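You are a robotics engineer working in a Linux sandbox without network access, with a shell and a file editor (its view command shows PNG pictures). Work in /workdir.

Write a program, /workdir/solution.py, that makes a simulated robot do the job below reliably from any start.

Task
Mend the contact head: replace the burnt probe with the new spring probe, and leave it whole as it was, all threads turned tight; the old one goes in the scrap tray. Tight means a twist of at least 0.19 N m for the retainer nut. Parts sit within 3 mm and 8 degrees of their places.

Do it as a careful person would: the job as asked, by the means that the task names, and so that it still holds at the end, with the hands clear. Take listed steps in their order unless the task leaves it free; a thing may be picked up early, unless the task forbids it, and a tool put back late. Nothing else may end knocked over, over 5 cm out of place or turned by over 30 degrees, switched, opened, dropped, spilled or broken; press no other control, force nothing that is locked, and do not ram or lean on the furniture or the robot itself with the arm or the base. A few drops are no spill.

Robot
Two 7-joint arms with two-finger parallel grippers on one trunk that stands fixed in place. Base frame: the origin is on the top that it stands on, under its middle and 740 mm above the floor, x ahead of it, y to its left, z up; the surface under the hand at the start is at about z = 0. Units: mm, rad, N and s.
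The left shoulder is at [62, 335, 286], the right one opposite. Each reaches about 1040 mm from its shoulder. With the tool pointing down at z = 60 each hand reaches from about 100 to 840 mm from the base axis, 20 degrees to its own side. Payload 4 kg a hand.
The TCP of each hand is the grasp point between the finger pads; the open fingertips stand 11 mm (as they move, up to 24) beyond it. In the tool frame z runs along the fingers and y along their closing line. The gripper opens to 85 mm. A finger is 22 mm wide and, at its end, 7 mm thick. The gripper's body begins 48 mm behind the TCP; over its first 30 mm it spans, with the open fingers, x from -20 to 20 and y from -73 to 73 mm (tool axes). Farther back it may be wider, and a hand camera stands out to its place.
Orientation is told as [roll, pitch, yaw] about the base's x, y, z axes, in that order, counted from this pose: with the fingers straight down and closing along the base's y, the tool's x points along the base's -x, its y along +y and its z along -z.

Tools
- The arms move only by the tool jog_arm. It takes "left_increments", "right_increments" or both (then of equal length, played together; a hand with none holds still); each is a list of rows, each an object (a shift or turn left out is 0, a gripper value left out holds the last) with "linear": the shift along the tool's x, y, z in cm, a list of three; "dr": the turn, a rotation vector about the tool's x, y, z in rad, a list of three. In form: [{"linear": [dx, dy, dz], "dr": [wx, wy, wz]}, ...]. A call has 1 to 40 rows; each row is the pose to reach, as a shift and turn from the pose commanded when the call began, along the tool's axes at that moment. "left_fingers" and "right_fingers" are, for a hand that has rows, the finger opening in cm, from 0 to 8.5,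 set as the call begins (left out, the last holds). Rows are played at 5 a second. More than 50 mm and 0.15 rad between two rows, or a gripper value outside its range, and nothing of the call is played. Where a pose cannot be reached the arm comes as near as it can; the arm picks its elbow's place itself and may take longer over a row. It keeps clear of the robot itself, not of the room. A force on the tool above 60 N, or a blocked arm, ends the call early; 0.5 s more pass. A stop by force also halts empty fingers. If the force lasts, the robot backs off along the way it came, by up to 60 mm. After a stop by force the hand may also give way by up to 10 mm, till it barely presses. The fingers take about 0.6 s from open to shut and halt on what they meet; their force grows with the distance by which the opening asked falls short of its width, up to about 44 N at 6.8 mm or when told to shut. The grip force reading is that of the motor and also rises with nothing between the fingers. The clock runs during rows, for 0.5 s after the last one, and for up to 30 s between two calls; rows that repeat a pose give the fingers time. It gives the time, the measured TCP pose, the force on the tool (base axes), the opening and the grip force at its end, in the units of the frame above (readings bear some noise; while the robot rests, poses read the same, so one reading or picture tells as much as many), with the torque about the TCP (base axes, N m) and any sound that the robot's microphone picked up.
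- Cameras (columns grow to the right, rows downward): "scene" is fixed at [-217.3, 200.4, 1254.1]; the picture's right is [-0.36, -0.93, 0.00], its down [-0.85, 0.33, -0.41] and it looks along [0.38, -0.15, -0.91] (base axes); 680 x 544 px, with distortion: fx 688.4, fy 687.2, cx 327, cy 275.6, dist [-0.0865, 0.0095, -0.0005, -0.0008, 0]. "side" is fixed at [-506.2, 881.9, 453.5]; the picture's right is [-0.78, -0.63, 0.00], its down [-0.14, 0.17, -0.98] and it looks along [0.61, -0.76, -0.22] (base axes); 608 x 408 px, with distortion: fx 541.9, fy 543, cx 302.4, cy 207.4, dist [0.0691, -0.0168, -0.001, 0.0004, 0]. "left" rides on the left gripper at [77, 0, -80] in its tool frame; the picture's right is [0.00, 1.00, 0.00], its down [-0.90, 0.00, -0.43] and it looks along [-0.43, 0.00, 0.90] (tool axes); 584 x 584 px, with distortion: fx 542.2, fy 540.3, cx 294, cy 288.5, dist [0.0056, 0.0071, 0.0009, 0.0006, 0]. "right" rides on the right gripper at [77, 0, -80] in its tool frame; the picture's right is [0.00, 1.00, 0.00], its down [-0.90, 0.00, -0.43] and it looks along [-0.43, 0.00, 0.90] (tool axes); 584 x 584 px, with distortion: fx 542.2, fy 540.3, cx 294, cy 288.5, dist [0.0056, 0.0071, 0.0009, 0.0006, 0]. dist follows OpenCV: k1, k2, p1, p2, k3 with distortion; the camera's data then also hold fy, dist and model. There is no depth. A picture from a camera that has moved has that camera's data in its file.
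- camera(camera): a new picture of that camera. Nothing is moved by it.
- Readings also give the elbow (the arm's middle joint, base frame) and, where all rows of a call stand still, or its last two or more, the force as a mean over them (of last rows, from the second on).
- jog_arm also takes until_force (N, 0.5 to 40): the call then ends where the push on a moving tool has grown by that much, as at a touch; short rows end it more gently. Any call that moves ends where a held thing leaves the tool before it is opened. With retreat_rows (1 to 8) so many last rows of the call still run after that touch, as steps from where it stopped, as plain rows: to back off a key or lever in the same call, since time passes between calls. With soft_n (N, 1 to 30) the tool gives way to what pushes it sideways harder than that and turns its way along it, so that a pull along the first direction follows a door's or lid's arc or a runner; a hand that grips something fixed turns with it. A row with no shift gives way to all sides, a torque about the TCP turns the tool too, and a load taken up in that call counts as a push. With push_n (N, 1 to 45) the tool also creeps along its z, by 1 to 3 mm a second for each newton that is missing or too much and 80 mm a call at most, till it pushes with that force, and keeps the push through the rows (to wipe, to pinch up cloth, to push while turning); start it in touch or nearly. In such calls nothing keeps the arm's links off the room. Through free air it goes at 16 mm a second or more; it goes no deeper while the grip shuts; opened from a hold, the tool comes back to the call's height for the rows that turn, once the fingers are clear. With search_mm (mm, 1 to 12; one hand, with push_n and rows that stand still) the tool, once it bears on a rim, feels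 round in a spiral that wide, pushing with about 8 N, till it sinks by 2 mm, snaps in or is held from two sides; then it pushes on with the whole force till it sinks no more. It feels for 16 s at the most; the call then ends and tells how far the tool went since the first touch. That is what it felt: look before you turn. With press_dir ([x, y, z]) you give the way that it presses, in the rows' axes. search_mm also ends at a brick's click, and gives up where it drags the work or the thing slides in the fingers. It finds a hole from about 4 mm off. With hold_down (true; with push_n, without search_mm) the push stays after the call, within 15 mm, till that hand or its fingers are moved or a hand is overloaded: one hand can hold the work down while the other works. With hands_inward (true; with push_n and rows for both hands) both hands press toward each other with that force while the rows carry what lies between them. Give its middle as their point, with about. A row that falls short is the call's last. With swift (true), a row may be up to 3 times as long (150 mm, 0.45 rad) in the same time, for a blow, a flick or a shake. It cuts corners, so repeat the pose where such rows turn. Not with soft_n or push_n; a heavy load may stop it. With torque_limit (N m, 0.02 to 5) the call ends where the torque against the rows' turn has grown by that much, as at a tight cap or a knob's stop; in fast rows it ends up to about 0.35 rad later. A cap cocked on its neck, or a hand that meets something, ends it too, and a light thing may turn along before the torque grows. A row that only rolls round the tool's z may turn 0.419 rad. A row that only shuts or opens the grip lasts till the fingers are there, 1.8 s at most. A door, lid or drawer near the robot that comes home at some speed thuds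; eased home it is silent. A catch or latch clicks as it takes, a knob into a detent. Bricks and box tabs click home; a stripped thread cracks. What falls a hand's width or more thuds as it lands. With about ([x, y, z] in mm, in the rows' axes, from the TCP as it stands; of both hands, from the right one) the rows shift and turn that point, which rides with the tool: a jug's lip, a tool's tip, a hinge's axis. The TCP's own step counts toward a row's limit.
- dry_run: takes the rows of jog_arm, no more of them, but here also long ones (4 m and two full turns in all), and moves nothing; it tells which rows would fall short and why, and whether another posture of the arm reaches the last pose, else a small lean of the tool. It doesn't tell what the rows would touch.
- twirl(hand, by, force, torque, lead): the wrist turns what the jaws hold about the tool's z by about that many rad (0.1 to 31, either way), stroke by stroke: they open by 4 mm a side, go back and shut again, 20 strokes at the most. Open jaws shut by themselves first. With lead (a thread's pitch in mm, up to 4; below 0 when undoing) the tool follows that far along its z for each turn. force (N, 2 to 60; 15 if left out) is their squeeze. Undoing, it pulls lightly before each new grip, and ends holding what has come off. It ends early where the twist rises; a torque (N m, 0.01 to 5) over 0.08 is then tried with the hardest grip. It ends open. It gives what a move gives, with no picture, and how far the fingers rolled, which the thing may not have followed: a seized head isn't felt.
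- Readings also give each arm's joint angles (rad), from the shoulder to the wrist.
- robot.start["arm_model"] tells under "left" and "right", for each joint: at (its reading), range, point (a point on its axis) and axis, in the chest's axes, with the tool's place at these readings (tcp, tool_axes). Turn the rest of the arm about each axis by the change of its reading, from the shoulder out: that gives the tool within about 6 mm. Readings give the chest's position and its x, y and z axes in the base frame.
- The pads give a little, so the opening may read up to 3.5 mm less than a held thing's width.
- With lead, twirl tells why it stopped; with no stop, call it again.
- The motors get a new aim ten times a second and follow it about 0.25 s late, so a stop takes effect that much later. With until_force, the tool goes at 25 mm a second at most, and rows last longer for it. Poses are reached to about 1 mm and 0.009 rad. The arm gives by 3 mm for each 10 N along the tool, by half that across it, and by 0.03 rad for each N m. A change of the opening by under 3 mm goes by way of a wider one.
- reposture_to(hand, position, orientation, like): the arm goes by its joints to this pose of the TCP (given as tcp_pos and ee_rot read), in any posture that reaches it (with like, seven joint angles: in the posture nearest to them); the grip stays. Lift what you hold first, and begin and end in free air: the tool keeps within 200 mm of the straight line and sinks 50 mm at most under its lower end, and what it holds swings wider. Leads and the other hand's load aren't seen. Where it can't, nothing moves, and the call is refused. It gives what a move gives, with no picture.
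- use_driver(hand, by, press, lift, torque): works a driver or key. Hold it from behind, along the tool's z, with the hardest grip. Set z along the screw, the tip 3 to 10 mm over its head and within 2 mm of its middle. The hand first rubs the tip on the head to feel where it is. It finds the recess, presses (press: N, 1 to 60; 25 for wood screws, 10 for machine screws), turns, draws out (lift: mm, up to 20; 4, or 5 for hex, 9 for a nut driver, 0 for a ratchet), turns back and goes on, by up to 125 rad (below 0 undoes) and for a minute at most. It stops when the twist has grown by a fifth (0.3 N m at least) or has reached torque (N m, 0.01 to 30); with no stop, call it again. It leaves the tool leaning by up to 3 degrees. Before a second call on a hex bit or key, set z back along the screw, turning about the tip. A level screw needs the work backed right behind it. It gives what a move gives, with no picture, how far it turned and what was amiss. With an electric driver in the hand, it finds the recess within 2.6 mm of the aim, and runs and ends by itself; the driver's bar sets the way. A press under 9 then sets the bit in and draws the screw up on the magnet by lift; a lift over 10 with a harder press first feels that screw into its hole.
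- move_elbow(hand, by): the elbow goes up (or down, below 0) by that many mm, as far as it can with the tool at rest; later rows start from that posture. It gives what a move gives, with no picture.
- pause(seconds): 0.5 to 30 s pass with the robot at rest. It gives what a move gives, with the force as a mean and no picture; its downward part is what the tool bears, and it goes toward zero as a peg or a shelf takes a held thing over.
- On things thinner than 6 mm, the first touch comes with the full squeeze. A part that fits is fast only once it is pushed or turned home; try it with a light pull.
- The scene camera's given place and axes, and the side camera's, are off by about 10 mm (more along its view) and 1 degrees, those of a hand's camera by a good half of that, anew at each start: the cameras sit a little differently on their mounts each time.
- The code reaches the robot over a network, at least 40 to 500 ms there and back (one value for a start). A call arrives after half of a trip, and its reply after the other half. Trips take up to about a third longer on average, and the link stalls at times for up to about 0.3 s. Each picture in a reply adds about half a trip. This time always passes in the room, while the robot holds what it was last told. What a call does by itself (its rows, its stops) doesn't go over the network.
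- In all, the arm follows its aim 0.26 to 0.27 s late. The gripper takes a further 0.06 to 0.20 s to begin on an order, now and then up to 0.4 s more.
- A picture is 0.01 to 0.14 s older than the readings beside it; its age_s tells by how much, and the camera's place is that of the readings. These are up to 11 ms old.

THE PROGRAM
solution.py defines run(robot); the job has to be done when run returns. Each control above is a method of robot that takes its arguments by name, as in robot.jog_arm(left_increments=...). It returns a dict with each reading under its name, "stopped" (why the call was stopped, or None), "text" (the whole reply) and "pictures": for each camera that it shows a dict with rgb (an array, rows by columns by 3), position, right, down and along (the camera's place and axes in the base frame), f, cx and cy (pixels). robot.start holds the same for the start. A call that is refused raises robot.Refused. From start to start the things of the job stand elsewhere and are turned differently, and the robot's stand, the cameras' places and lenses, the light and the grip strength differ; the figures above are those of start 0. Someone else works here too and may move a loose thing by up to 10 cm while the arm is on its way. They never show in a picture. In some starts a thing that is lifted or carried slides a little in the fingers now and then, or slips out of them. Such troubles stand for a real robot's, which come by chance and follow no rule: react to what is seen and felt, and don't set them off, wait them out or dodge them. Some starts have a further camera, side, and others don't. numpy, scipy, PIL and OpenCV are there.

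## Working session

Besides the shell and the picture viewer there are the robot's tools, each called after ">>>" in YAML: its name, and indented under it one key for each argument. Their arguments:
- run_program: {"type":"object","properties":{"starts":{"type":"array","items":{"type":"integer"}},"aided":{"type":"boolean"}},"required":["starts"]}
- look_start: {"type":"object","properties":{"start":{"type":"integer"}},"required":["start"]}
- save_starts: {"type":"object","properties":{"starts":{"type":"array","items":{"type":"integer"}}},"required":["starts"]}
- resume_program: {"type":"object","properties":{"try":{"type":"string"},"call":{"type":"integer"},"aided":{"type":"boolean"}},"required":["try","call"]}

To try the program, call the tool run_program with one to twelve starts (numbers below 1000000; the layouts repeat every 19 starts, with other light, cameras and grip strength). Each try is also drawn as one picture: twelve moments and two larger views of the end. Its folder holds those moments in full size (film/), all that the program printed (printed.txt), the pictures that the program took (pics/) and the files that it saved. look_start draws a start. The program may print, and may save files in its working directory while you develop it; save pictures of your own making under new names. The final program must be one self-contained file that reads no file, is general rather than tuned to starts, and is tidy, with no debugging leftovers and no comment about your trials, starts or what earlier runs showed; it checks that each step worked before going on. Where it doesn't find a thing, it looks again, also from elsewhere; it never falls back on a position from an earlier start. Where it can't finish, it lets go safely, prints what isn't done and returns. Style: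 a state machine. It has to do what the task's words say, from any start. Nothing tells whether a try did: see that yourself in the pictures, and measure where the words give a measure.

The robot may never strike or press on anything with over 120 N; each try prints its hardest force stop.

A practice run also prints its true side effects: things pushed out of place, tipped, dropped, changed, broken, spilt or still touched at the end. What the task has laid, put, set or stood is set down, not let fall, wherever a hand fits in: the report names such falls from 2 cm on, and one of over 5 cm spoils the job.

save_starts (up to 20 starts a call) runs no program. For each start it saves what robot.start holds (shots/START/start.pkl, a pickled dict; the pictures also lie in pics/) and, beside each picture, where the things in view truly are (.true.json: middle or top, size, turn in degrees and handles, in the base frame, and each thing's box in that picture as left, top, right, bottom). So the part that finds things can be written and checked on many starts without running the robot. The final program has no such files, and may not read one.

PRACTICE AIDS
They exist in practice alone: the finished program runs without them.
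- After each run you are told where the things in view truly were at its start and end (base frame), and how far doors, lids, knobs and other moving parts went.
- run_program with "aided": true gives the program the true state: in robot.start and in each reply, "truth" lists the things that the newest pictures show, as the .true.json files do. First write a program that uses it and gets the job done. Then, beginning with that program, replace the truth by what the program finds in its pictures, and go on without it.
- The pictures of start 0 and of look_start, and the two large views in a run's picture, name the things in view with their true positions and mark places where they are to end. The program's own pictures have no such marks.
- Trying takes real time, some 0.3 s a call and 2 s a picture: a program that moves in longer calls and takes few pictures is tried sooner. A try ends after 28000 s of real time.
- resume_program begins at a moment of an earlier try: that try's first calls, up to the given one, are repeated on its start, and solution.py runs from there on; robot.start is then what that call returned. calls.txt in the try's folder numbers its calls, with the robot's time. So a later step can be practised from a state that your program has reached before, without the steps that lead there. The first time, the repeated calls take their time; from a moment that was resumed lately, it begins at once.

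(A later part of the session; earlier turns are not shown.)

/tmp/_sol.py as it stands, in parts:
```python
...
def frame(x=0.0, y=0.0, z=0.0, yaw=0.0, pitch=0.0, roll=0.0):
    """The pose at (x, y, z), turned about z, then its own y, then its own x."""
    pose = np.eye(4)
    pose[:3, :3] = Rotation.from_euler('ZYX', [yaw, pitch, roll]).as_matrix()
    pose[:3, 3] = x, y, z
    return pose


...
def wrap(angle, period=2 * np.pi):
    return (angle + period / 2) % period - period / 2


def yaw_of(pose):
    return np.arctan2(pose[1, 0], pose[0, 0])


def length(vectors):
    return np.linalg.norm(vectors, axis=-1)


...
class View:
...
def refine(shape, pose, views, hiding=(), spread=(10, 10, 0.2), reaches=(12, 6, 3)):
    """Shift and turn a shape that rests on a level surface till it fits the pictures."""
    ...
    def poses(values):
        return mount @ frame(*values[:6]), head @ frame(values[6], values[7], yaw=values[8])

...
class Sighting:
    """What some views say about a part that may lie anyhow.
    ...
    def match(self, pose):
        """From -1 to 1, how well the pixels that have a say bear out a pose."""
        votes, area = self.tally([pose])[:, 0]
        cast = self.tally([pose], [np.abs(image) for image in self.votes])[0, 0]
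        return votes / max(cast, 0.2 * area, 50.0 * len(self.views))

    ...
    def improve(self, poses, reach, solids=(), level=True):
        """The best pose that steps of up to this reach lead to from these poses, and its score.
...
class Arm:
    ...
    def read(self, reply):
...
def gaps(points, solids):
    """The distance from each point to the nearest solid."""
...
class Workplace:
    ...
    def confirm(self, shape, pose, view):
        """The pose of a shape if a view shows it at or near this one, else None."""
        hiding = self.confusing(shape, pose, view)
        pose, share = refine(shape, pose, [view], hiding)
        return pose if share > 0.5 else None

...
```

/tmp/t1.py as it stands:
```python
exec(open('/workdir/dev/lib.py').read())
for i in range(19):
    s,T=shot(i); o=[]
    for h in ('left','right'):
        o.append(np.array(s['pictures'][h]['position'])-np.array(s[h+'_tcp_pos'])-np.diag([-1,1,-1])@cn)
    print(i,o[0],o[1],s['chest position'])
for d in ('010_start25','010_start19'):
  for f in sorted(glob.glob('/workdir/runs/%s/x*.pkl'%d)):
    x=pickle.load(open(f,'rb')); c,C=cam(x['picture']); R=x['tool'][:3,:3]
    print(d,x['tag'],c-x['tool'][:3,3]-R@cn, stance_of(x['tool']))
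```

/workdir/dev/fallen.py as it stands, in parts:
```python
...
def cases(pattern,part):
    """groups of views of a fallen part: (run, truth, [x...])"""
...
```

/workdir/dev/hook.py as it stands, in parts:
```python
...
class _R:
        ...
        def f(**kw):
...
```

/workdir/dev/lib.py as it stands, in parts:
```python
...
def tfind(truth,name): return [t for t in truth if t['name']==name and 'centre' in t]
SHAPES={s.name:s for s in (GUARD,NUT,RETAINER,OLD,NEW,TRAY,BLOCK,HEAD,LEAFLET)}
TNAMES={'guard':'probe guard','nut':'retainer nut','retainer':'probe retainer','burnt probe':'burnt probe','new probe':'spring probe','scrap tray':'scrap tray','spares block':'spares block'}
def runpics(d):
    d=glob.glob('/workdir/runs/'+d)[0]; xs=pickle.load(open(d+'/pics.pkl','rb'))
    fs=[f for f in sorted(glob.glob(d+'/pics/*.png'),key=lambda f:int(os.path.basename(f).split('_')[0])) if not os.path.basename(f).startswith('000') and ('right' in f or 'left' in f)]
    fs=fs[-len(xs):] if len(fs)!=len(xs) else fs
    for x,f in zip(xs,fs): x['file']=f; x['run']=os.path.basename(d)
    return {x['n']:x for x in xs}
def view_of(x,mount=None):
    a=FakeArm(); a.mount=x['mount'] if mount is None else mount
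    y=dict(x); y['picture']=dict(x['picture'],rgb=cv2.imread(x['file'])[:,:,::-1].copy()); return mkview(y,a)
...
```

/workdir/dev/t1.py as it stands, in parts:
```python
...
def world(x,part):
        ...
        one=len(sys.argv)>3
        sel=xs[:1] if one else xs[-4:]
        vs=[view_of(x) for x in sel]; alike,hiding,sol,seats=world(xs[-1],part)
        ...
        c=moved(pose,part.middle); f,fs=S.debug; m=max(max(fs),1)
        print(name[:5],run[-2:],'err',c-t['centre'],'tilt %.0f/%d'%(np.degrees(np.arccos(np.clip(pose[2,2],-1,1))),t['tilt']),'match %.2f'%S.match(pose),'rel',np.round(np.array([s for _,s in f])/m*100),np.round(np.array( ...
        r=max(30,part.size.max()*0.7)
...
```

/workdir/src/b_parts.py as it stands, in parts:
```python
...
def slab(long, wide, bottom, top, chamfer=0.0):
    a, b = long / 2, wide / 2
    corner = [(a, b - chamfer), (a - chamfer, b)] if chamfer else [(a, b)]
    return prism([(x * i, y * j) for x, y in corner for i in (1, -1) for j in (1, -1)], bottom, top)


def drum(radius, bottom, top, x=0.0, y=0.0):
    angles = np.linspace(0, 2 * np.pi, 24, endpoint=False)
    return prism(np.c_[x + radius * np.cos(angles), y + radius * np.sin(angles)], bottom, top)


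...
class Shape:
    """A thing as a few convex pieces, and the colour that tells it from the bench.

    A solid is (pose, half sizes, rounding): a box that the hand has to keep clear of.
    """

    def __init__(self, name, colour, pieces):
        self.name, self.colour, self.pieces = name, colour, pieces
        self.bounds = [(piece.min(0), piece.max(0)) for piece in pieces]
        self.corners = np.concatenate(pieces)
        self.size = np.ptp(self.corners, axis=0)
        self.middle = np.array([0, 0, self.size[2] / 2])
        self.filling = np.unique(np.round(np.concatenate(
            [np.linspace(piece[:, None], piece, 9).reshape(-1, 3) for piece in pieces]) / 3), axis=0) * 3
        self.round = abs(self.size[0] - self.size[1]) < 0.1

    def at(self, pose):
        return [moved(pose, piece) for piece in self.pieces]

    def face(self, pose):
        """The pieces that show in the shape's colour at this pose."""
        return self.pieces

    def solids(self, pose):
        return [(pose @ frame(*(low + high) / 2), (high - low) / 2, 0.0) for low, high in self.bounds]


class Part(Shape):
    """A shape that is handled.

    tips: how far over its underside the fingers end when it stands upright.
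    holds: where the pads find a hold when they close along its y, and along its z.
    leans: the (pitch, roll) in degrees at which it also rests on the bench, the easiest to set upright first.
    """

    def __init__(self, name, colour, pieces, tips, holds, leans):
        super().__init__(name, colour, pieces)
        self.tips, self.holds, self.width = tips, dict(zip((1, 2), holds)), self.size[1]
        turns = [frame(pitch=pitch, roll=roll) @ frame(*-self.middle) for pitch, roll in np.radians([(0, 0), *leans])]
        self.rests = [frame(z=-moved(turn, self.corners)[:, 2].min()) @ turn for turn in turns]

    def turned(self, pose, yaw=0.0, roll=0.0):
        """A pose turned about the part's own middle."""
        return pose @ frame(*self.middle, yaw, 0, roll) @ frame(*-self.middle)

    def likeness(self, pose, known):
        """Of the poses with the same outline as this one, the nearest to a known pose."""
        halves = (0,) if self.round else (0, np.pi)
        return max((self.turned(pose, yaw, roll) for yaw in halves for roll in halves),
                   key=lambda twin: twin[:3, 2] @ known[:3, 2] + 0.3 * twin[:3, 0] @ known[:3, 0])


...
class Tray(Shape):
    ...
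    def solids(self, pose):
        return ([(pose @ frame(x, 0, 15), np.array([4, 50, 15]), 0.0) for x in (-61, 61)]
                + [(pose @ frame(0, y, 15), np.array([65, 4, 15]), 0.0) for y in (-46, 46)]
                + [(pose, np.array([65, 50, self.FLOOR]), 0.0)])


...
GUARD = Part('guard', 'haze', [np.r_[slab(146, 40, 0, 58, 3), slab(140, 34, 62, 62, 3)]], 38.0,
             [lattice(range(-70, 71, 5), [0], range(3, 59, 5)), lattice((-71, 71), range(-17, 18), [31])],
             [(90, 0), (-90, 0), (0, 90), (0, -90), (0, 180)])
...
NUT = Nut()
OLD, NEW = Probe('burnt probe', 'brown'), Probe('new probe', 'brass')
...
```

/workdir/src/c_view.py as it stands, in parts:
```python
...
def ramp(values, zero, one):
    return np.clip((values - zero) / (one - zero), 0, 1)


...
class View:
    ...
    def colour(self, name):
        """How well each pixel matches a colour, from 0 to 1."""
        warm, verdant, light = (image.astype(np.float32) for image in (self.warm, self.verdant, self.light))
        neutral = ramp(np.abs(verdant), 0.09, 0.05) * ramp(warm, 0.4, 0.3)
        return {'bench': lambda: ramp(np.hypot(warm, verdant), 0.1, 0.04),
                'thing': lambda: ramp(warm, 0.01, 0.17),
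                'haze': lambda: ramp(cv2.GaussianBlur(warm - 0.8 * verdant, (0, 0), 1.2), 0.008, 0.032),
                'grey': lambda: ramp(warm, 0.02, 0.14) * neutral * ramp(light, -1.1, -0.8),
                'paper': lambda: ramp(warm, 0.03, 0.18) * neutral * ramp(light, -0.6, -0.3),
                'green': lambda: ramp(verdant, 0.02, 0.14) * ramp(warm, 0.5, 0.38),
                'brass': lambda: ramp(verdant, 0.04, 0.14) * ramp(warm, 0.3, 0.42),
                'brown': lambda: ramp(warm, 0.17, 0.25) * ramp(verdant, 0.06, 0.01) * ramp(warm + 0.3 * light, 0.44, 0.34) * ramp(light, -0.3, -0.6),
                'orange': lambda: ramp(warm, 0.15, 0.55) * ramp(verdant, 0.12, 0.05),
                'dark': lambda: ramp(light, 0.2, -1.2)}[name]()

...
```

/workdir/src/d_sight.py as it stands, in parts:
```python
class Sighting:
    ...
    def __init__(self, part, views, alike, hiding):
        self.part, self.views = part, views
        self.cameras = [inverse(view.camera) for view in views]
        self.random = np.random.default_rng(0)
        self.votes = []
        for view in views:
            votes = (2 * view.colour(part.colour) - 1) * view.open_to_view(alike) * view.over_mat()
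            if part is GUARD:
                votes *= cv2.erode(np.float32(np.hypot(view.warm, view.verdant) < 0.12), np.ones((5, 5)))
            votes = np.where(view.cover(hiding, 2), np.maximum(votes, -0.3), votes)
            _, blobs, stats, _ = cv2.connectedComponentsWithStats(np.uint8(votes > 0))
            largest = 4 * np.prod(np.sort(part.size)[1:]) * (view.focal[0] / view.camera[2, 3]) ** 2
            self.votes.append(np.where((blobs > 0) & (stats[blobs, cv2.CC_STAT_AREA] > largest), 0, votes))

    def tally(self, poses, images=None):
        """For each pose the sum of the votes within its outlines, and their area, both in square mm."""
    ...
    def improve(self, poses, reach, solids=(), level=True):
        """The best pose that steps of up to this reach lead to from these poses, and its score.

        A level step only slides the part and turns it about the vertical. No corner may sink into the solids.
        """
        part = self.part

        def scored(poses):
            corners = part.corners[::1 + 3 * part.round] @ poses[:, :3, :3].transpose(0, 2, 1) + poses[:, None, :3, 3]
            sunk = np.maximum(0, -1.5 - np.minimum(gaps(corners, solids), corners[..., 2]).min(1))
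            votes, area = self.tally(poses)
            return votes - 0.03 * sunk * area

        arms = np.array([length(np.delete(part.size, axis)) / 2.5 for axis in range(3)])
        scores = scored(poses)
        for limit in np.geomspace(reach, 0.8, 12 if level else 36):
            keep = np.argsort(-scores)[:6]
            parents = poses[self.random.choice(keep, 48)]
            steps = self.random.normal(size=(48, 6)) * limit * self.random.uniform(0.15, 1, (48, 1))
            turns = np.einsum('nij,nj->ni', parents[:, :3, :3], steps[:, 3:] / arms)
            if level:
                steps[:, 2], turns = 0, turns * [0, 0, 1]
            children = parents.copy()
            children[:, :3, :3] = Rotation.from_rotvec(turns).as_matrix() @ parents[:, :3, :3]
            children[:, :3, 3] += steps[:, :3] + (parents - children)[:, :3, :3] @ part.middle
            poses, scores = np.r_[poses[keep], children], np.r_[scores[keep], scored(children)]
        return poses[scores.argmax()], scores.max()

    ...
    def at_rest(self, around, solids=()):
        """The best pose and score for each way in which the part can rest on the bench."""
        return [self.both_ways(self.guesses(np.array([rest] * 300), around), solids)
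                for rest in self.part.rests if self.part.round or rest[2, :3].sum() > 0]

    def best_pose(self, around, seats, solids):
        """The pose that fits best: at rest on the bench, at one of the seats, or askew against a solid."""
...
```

```bash
cd /workdir && python3 - <<'E'
p='/workdir/src/b_parts.py'; s=open(p).read()
s=s.replace("""        return [(pose @ frame(*(low + high) / 2), (high - low) / 2, 0.0) for low, high in self.bounds]
""","""        return [(pose @ frame(*(low + high - self.root) / 2), (high - low + self.root) / 2, 0.0) for low, high in self.bounds]
""")
s=s.replace('''to keep clear of.
    """
''','''to keep clear of.
    """

    root = np.array([0, 0, 12.0])   # the solids reach this far into what they stand on
''')
s=s.replace('''the easiest to set upright first.
    """
''','''the easiest to set upright first.
    """

    root = np.zeros(3)
''')
s=s.replace("frame(x, 0, 15), np.array([4, 50, 15])","frame(x), np.array([4, 50, 30])").replace("frame(0, y, 15), np.array([65, 4, 15])","frame(0, y), np.array([65, 4, 30])")
open(p,'w').write(s)
p='/workdir/src/c_view.py'; s=open(p).read()
s=s.replace("ramp(verdant, 0.04, 0.14) * ramp(warm, 0.3, 0.42)","ramp(verdant - 0.14 * warm, 0.0, 0.08) * ramp(warm, 0.26, 0.4)")
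open(p,'w').write(s)
E
cat > dev/t3.py <<'E'
# confirm() candidates on the nominal runs: region fit against edge fit
__name__='x'; exec(open('/workdir/dev/fallen.py').read())
exec(open('/workdir/dev/t1.py').read().split('\n',1)[1].split('for name in')[0])
rng=np.random.default_rng(1); R={}
for d in sorted(glob.glob('/workdir/runs/012*')):
    for x in runpics(os.path.basename(d)).values():
        if x['load']: continue
        for name in sys.argv[1].split(','):
            part=SHAPES[name]; p=x['where'].get(name)
            if p is None or p[2,3]>6 or length(p[:2,3]-x['tool'][:2,3])>22 or x['tool'][2,3]>150: continue
            ts=[t for t in tfind(x['truth'],TNAMES[name]) if length(np.array(t['centre'][:2])-p[:2,3])<5 and t['tilt']<3]
            if not ts: continue
            t=ts[0]; v=view_of(x); alike,hiding,sol,seats=world(x,part)
            p0=p@frame(*rng.uniform(-2,2,2),0,rng.uniform(-.02,.02))
            S=Sighting(part,[v],alike,hiding); q,_=S.improve(p0[None],4)
            e=lambda q:(x['tool'][:2,:2].T@(q[:2,3]-t['centre'][:2]))
            q2,sh=refine(part,p0,[v],[h for h in hiding if part is GUARD or part is NUT] if part is not OLD else [])
            print(name[:5],x['run'][-2:],x['n'],'z%3d'%x['tool'][2,3],'kin',e(p),'region',e(q),'%.1f'%np.degrees(wrap(yaw_of(q)-np.radians(t['yaw']),np.pi)*(not part.round)),'m %.2f'%S.match(q),'edge',e(q2),'%.2f'%sh)
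            R.setdefault((name,x['tool'][2,3]>p[2,3]+part.tips+60),[]).append([length(e(p)),length(e(q)),length(e(q2)),S.match(q),sh])
np.set_printoptions(precision=2)
for k,a in R.items(): print('SUM',k,len(a),'mean',np.mean(a,0),'max',np.max(a,0)[:3],'min',np.min(a,0)[3:])
E
(python3 dev/t3.py 'guard,retainer' > /tmp/a.txt &  python3 dev/t3.py 'nut,burnt probe,new probe' > /tmp/b.txt; wait); grep -h SUM /tmp/a.txt /tmp/b.txt; grep guard /tmp/a.txt | head -24; (python3 dev/t1.py '013_start6[2368]' 'guard' > /tmp/a.txt &  python3 dev/t1.py '013*' 'new probe' 1 > /tmp/b.txt; wait); cat /tmp/a.txt /tmp/b.txt | cut -c1-150
```

```text
SUM ('guard', np.True_) 16 mean [0.32 0.91 0.96 0.87 0.75] max [1.03 4.02 2.25] min [0.29 0.33]
SUM ('retainer', np.True_) 15 mean [0.53 0.39 0.43 0.98 0.98] max [0.97 0.78 0.72] min [0.97 0.96]
SUM ('retainer', np.False_) 5 mean [0.46 0.51 0.55 0.99 0.95] max [0.63 0.72 0.95] min [0.99 0.92]
SUM ('guard', np.False_) 5 mean [0.   2.31 1.6  0.87 0.54] max [0.   8.71 4.79] min [0.65 0.1 ]
SUM ('nut', np.True_) 16 mean [0.59 0.82 0.72 0.79 1.  ] max [1.2  1.25 1.21] min [0.74 0.96]
SUM ('burnt probe', np.True_) 9 mean [0.59 1.82 0.56 0.81 0.72] max [ 1.08 10.88  0.81] min [0.66 0.64]
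SUM ('new probe', np.True_) 5 mean [0.53 0.95 0.52 0.18 0.66] max [0.96 1.62 0.91] min [0.09 0.62]
SUM ('new probe', np.False_) 5 mean [0.53 0.85 0.46 0.54 0.8 ] max [0.72 1.22 0.71] min [0.51 0.63]
SUM ('nut', np.False_) 5 mean [0.66 1.01 0.91 0.81 0.91] max [1.03 1.36 1.33] min [0.78 0.85]
guard 39 61 z130 kin [ 0.1 -1. ] region [-0.1 -0.2] -0.3 m 0.99 edge [-0.1 -0.2] 0.98
guard 39 274 z129 kin [0. 0.] region [-0.4 -0.4] 0.0 m 1.00 edge [ 0.1 -0.4] 0.99
guard 39 279 z 59 kin [0. 0.] region [-0.  -0.2] -0.1 m 1.00 edge [-0.4 -0.3] 0.94
guard 40 70 z129 kin [0.3 0. ] region [ 0.3 -0.1] 0.1 m 1.00 edge [ 0.3 -0. ] 0.96
guard 40 295 z131 kin [0. 0.] region [-0.2 -0. ] -0.2 m 1.00 edge [ 0.  -0.1] 0.97
guard 40 300 z 62 kin [0. 0.] region [ 0.6 -0.4] -0.6 m 1.00 edge [-0.  -0.1] 0.44
guard 41 55 z130 kin [ 0.  -0.2] region [-4.   0.6] 1.0 m 0.29 edge [0.5 1.4] 0.33
guard 42 63 z129 kin [ 0.1 -0.3] region [-0.1  1.2] 2.1 m 0.96 edge [0.1 0. ] 0.93
guard 43 62 z130 kin [ 0.4 -0.1] region [-0.1 -0.3] 0.4 m 0.84 edge [1.5 0.4] 0.46
guard 43 287 z131 kin [0. 0.] region [ 0.8 -0.2] 0.5 m 0.83 edge [ 1.5 -0.1] 0.46
guard 43 298 z 59 kin [0. 0.] region [ 0.8 -0.4] 0.7 m 0.83 edge [4.8 0.3] 0.10
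guard 45 63 z131 kin [-0.5  0.1] region [-0.6 -0.5] -0.1 m 0.93 edge [-0.2 -0.6] 0.74
guard 46 61 z131 kin [ 0.3 -0.7] region [0.  0.1] -0.1 m 0.93 edge [1.4 1.4] 0.79
guard 46 245 z130 kin [0. 0.] region [-1.   0.5] 0.3 m 0.84 edge [0.8 1.5] 0.69
guard 46 250 z 60 kin [0. 0.] region [-0.7  0.6] 0.1 m 0.88 edge [1.1 1.5] 0.39
guard 48 61 z129 kin [ 0.2 -0.4] region [-0.1  0.5] 0.3 m 0.67 edge [1.4 1.4] 0.62
guard 49 64 z130 kin [0.  0.3] region [-0.7  0.7] -0.0 m 0.81 edge [0.8 2.1] 0.50
guard 53 68 z130 kin [-0.2 -0.2] region [-2.1  0.7] 1.2 m 0.95 edge [-0.3  0.3] 0.92
guard 53 284 z130 kin [0. 0.] region [-0.2  0.3] 0.8 m 0.88 edge [-0. -0.] 0.74
guard 53 289 z 61 kin [0. 0.] region [-8.3  2.6] 2.5 m 0.65 edge [-0.6  0.5] 0.81
guard 54 60 z131 kin [ 0.5 -0.3] region [ 0.5 -0.5] -0.2 m 0.99 edge [ 0.5 -0.5] 0.97
SUM ('guard', np.True_) 16 mean [0.32 0.91 0.96 0.87 0.75] max [1.03 4.02 2.25] min [0.29 0.33]
SUM ('guard', np.False_) 5 mean [0.   2.31 1.6  0.87 0.54] max [0.   8.71 4.79] min [0.65 0.1 ]
guard 62 err [ 2.8 -1.1  0. ] tilt 90/90 match 0.61 rel [ 68.   6.  98. -15.] [ 87. 100. 100.   3.] 7.4s seen
guard 63 err [  0.1   0.5 -11.8] tilt 101/49 match 0.72 rel [ 86. -18.  88. -17.] [100.  95.  97.  95.] 7.4s seen
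guard 66 err [  4.6  -1.4 -29. ] tilt 101/0 match 0.09 rel [ -682. -1432.  -680.   -17.] [100.  18.  88.  15.] 6.5s seen
guard 68 err [-0.  -4.4 -6. ] tilt 2/2 match 0.77 rel [ -41. -193.   -4.   93.] [ 55.  -3.  26. 100.] 6.3s seen
new p 59 err [0.3 1.  0. ] tilt 90/90 match 0.62 rel [] [100.] 0.3s seen
new p 61 err [0.8 1.1 0. ] tilt 90/90 match 0.25 rel [] [100.] 0.3s seen
new p 62 err [-0.6  0.2  0. ] tilt 90/90 match 0.49 rel [] [100.] 0.3s seen
new p 63 err [ -1.1   2.6 -46. ] tilt 0/0 match 0.65 rel [] [100.] 0.3s seen
```

```bash
cd /workdir && python3 dev/t1.py '013_start6[1368]' 'guard' | cut -c1-150
```

```text
guard 61 err [-0.1 -0.8  0. ] tilt 90/90 match 0.30 rel [  54. -100.   96.   -4.] [ 98.   0. 100.   0.] 7.1s seen
guard 63 err [  0.1   0.5 -11.8] tilt 101/49 match 0.72 rel [ 86. -18.  88. -17.] [100.  95.  97.  95.] 7.5s seen
guard 66 err [  4.6  -1.4 -29. ] tilt 101/0 match 0.09 rel [ -682. -1432.  -680.   -17.] [100.  18.  88.  15.] 6.7s seen
guard 68 err [-0.  -4.4 -6. ] tilt 2/2 match 0.77 rel [ -41. -193.   -4.   93.] [ 55.  -3.  26. 100.] 7.1s seen
```

View /workdir/v/m_gua.png

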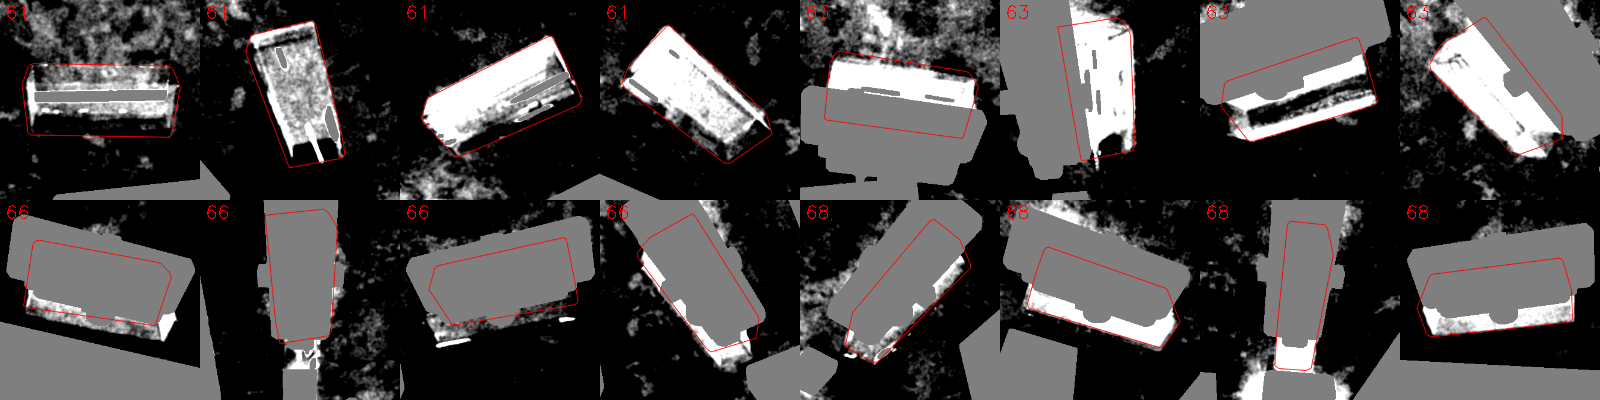

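```bash
cd /workdir && python3 - <<'E'
p='/workdir/src/d_sight.py'; s=open(p).read()
s=s.replace("""                votes *= cv2.erode(np.float32(np.hypot(view.warm, view.verdant) < 0.12), np.ones((5, 5)))
""","""                clear = cv2.erode(np.float32(np.hypot(view.warm, view.verdant) < 0.12), np.ones((5, 5)))
                votes = np.maximum(votes, -0.5) * clear
""")
s=s.replace("""            corners = part.corners[::1 + 3 * part.round] @ poses[:, :3, :3].transpose(0, 2, 1) + poses[:, None, :3, 3]
            sunk = np.maximum(0, -1.5 - np.minimum(gaps(corners, solids), corners[..., 2]).min(1))
""","""            ribs = part.ribs @ poses[:, :3, :3].transpose(0, 2, 1) + poses[:, None, :3, 3]
            sunk = np.maximum(0, -1.5 - np.minimum(gaps(ribs, solids), ribs[..., 2]).min(1))
""").replace("No corner may sink","It may not sink")
open(p,'w').write(s)
p='/workdir/src/b_parts.py'; s=open(p).read()
s=s.replace("""        self.filling = np.unique(np.round(np.concatenate(
            [np.linspace(piece[:, None], piece, 9).reshape(-1, 3) for piece in pieces]) / 3), axis=0) * 3
""","")
s=s.replace("""        turns = [frame(pitch""","""        self.ribs = self.corners[::3] if self.round else np.concatenate([self.corners * [k, 1, 1] for k in (1, 0.6, 0.2)])
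        between = np.concatenate([np.linspace(piece[:, None], piece, 13).reshape(-1, 3) for piece in pieces])
        self.filling = between[np.unique(np.round(between * 16 / self.size.max()), axis=0, return_index=True)[1]]
        turns = [frame(pitch""")
open(p,'w').write(s)
E
cat > dev/t4.py <<'E'
# false positives: look for a part in close views of another one, the real one masked
__name__='x'; exec(open('/workdir/dev/fallen.py').read())
exec(open('/workdir/dev/t1.py').read().split('\n',1)[1].split('for name in')[0])
for name in sys.argv[1].split(','):
    part=SHAPES[name]; out=[]
    for other in (['nut','burnt probe'] if part is GUARD else ['guard']):
      for run,t,xs in cases('013*',other):
        x=dict(xs[-1]); x['where']=dict(x['where']); x['where'][other]=frame(*t['centre'][:2],0,np.radians(t['yaw']),0,0)
        if other=='guard' and t['tilt']>40: x['where'][other]=frame(*t['centre'],np.radians(t['yaw']),0,np.pi/2)@frame(z=-31)
        vs=[view_of(y) for y in xs[-5:]]; alike,hiding,sol,seats=world(x,part)
        for u in tfind(x['truth']+xs[0]['truth'],TNAMES[name]): alike.append(slab(*[part.size.max()+14]*2,*u['foot_top_z'])+[*u['centre'][:2],0])
        S=Sighting(part,vs,alike,hiding); ar=drum(130,0,110,*t['centre'][:2])
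        one=Sighting(part,vs[:1],alike,hiding); p1=max(one.at_rest(drum(400,0,110,*t['centre'][:2])),key=lambda f:f[1])[0]
        pose=S.best_pose(ar,[],sol)
        print(name[:5],other[:5],run[-2:],'single %.2f %.2f'%(one.match(p1),np.divide(*one.tally([p1])[:,0])),p1[:2,3],'multi %.2f %.2f'%(S.match(pose),np.divide(*S.tally([pose])[:,0])),pose[:3,3],flush=True)
E
sed -i "s/'match %.2f'%S.match(pose)/'match %.2f %.2f'%(S.match(pose),np.divide(*S.tally([pose])[:,0]))/; s/sel=xs\[:1\] if one else xs\[-4:\]/sel=xs[:1] if one else xs[-5:]/" dev/t1.py
(python3 dev/t1.py '013*' guard > /tmp/a.txt; python3 dev/t4.py guard >> /tmp/a.txt) &  python3 dev/t4.py 'nut,new probe,burnt probe' > /tmp/b.txt; wait; cat /tmp/a.txt | cut -c1-130; sort -k8 -n -r /tmp/b.txt | awk '$5>0.1 || /multi 0/' | cut -c1-130
```

```text
guard 57 err [0.8 0.2 0. ] tilt 0/0 match 0.81 0.61 rel [ 99.  34.  85. -15.] [100. 100.  86.  85.] 14.2s seen
guard 58 err [-0.  -0.6  0. ] tilt 90/90 match 0.64 0.41 rel [86.  8. 99. -1.] [100. 100. 100.  -0.] 12.4s seen
guard 59 err [ 1.1 -0.3  0. ] tilt 90/90 match 0.92 0.68 rel [77. 29. 99. -6.] [100. 100. 100.  63.] 12.6s seen
guard 60 err [ 0.4 -0.   0. ] tilt 90/90 match 0.96 0.80 rel [76. 26. 99.  4.] [100. 100. 100.  99.] 11.8s seen
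guard 61 err [-0.4 -0.6  0. ] tilt 90/90 match 0.58 0.34 rel [78.  8. 98. -2.] [100. 100. 100.  -1.] 13.2s seen
guard 62 err [ 2.7 -1.8  0. ] tilt 90/90 match 0.80 0.57 rel [71. 27. 99. -5.] [100. 100. 100.   0.] 14.2s seen
guard 63 err [ -1.9  -5.9 -15. ] tilt 90/49 match 0.79 0.49 rel [84. 19. 98. -1.] [100.  96. 100.  96.] 15.0s seen
guard 64 err [0.  0.3 0. ] tilt 90/90 match 0.88 0.66 rel [76. 27. 99. -0.] [ 99. 100. 100.  99.] 16.2s seen
guard 65 err [-0.2  0.1 -0. ] tilt 0/0 match 0.67 0.42 rel [ 99.  27.  72. -12.] [100. 100.  72.   0.] 10.6s seen
guard 66 err [-0.2  0.2 -2.3] tilt 0/0 match 0.13 0.03 rel [ -625.  -713. -1096.    90.] [-152.   88.    2.  100.] 11.5s seen
guard 67 err [ 0.9 -0.6 -0. ] tilt 0/0 match 0.92 0.78 rel [ 99.  35.  91. -12.] [ 92. 100.  92.   4.] 13.9s seen
guard 68 err [ 0.3 -1.9 -3. ] tilt 0/2 match 0.65 0.13 rel [  -6. -124.   -2.   98.] [ 21.  83.  32. 100.] 14.7s seen
guard nut 57 single 0.55 0.11 [ 252.7 -150.2] multi 0.86 0.21 [239.2 224.7  22.7]
guard nut 58 single 0.96 0.30 [ 212.7 -116.8] multi 0.83 0.17 [ 269.1 -140.9   23.2]
guard nut 59 single 0.11 0.02 [ 278.8 -247.3] multi 0.39 0.08 [ 265.4 -264.7   22.6]
guard nut 60 single 0.16 0.03 [564.6 -81. ] multi 0.93 0.27 [863.8  37.9  22.5]
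guard nut 61 single 0.22 0.07 [841.9  38.3] multi 0.92 0.25 [321.9 -65.   20. ]
guard nut 62 single 0.38 0.08 [ 274.4 -172.7] multi 0.77 0.39 [-323.2 -114.6   20. ]
guard nut 63 single 0.37 0.07 [717.7  29.1] multi 0.34 0.07 [691.9 -11.7  35.5]
guard nut 64 single 0.97 0.35 [ 163.9 -158. ] multi 0.82 0.50 [ 273.5 -270.7   22.7]
guard nut 65 single 0.35 0.08 [164.3 344.5] multi 0.79 0.18 [223.8 352.9  61.1]
guard nut 67 single 0.71 0.15 [ 294.9 -210. ] multi 0.50 0.17 [266.3 311.3  31.5]
guard burnt 59 single 0.84 0.31 [ 261.9 -247.7] multi 0.44 0.10 [ 302.9 -210.3   18.7]
guard burnt 60 single 0.94 0.32 [775.   -3.1] multi 0.49 0.14 [773.5  -5.7  22.8]
guard burnt 61 single 0.13 0.03 [820.5   0.6] multi 0.20 0.04 [806.   17.2  23. ]
guard burnt 62 single 0.40 0.08 [ 337.4 -251.2] multi 0.89 0.36 [  69.4 -226.7   46. ]
guard burnt 63 single 0.91 0.37 [635.2  46.6] multi 0.25 0.05 [734.1   8.1  25.7]
guard burnt 64 single 0.90 0.43 [ 171.3 -162. ] multi 0.66 0.16 [ 242.2 -191.9   23.4]
burnt guard 62 single -0.03 -0.01 [ 455.4 -338.1] multi 0.20 0.10 [ 469.5 -331.     3.9]
nut guard 62 single 0.32 0.16 [ 400.9 -303.6] multi 0.00 0.00 [297.5  61.2   0. ]
nut guard 68 single 0.00 0.00 [ 365.7 -159.9] multi 0.00 0.00 [619.7 182.1   0. ]
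burnt guard 67 single 0.34 0.18 [ 350.4 -256.5] multi 0.51 0.28 [ 352.7 -157.3    6. ]
burnt guard 59 single 0.22 0.04 [ 285.3 -208. ] multi 0.00 0.00 [-29.7  51.    0. ]
burnt guard 68 single 0.46 0.09 [ 277.1 -213.1] multi 0.00 0.00 [-98.7  37.2   0. ]
burnt guard 64 single 0.17 0.03 [ 271.4 -107.7] multi 0.00 0.00 [-88.1  30.4   0. ]
nut guard 64 single 0.47 0.09 [229.1 264.2] multi 0.44 0.09 [223.8 265.   15.6]
burnt guard 57 single 0.37 0.20 [ 250.4 -268.6] multi 0.49 0.27 [ 256.2 -202.1    7.9]
nut guard 67 single 0.47 0.09 [278.4 216.7] multi 0.25 0.05 [312.6 214.1  10.8]
nut guard 65 single 0.96 0.64 [550.8 182.8] multi 0.97 0.38 [461.1 168.6  56.1]
nut guard 66 single 0.00 0.00 [472.8 131.8] multi 0.02 0.00 [219.  167.   22.9]
burnt guard 63 single 0.34 0.18 [663.9  51. ] multi 0.00 0.00 [548.6 190.3   0. ]
burnt guard 65 single 0.00 0.00 [417.6  21.5] multi 0.00 0.00 [587.6 378.    0. ]
nut guard 57 single 0.13 0.06 [271.6  19.7] multi 0.04 0.01 [418.3  95.6  30. ]
nut guard 59 single 0.06 0.03 [125.7  17.1] multi 0.31 0.15 [ 199.6 -264.3   31.2]
new p guard 68 single 0.00 0.00 [ 363.1 -155.2] multi 0.00 0.00 [480.7  17.3   0. ]
new p guard 67 single 0.00 0.00 [ 473.  -154.2] multi 0.00 0.00 [557.  185.9   0. ]
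new p guard 66 single 0.00 0.00 [472.8 126.8] multi 0.00 0.00 [768.6 103.6   0. ]
new p guard 65 single 0.00 0.00 [417.6  21.5] multi 0.00 0.00 [428.2  84.4   0. ]
new p guard 64 single 0.00 0.00 [280.9 -24.4] multi 0.00 0.00 [-164.5  189.9    0. ]
new p guard 63 single 0.00 0.00 [487.4  79.8] multi 0.00 0.00 [830.2 -33.3   0. ]
new p guard 62 single 0.00 0.00 [ 556.2 -184.2] multi 0.00 0.00 [ 556.2 -184.2    0. ]
new p guard 61 single 0.00 0.00 [ 561.5 -272.9] multi 0.00 0.00 [655.1 189.9   0. ]
new p guard 60 single 0.00 0.00 [ 608. -329.] multi 0.00 0.00 [490.9  96.1   0. ]
new p guard 59 single 0.00 0.00 [ 324.6 -211.9] multi 0.00 0.00 [408.9  82.8   0. ]
new p guard 58 single 0.00 0.00 [371.1 -61.3] multi 0.00 0.00 [465.6 124.5   0. ]
new p guard 57 single 0.00 0.00 [259.1 181.2] multi 0.00 0.00 [432.9 176.9   0. ]
burnt guard 60 single -0.25 -0.10 [762.7 -36.7] multi 0.00 0.00 [598.4 -30.4  79.1]
burnt guard 61 single 0.15 0.07 [761.5 -37.7] multi 0.33 0.17 [761.3 -38.9   5.7]
burnt guard 66 single 0.04 0.02 [659.8 -38.3] multi 0.00 0.00 [225.9 356.2   0. ]
nut guard 63 single 0.94 0.25 [509.4 -55.9] multi 0.41 0.08 [499.  -53.6   7.5]
burnt guard 58 single 0.02 0.01 [326.1 -60.6] multi 0.43 0.22 [269.1 -55.2   6. ]
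nut guard 60 single -0.08 -0.03 [570.  -92.8] multi 0.00 0.00 [851.4 -44.   42.7]
```

```bash
cd /workdir; ls; ls src src_v1 dev; wc -l src/*.py dev/*.py; cat build.sh
```

```text
build.sh
dev
pics
runs
shots
solution.py
src
src_v1
start0
v
dev:
a1.py
a2.py
a3.py
collect.py
data.py
drop.py
e1.py
e2.py
e3.py
e4.py
e5.py
e6.py
e7.py
f2.py
fallen.py
geo.py
hook.py
lib.py
mont.py
show.py
slides.py
stats.py
t1.py
t2.py
t3.py
t4.py
xlib.py

src:
a_base.py
b_parts.py
c_view.py
d_fit.py
d_sight.py
e_arm.py
f_space.py
g_place.py
h_hand.py
i_job.py

src_v1:
a_base.py
b_parts.py
c_view.py
d_fit.py
e_arm.py
f_space.py
g_place.py
h_hand.py
i_job.py
    74 src/a_base.py
   150 src/b_parts.py
   109 src/c_view.py
   192 src/d_fit.py
   126 src/d_sight.py
   243 src/e_arm.py
    67 src/f_space.py
   152 src/g_place.py
   196 src/h_hand.py
   250 src/i_job.py
    11 dev/a1.py
    51 dev/a2.py
    26 dev/a3.py
    41 dev/collect.py
    26 dev/data.py
    17 dev/drop.py
    18 dev/e1.py
    43 dev/e2.py
    32 dev/e3.py
    52 dev/e4.py
    18 dev/e5.py
    20 dev/e6.py
    56 dev/e7.py
     7 dev/f2.py
    30 dev/fallen.py
    22 dev/geo.py
   104 dev/hook.py
    38 dev/lib.py
    22 dev/mont.py
    10 dev/show.py
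    12 dev/slides.py
    22 dev/stats.py
    30 dev/t1.py
    18 dev/t2.py
    21 dev/t3.py
    15 dev/t4.py
    66 dev/xlib.py
  2387 total
#!/bin/bash
cd /workdir
cat src/?_*.py > solution.py
for f in "$@"; do cat dev/$f.py >> solution.py; done
python3 -c "import ast;ast.parse(open('/workdir/solution.py').read())" && wc -l solution.py
```

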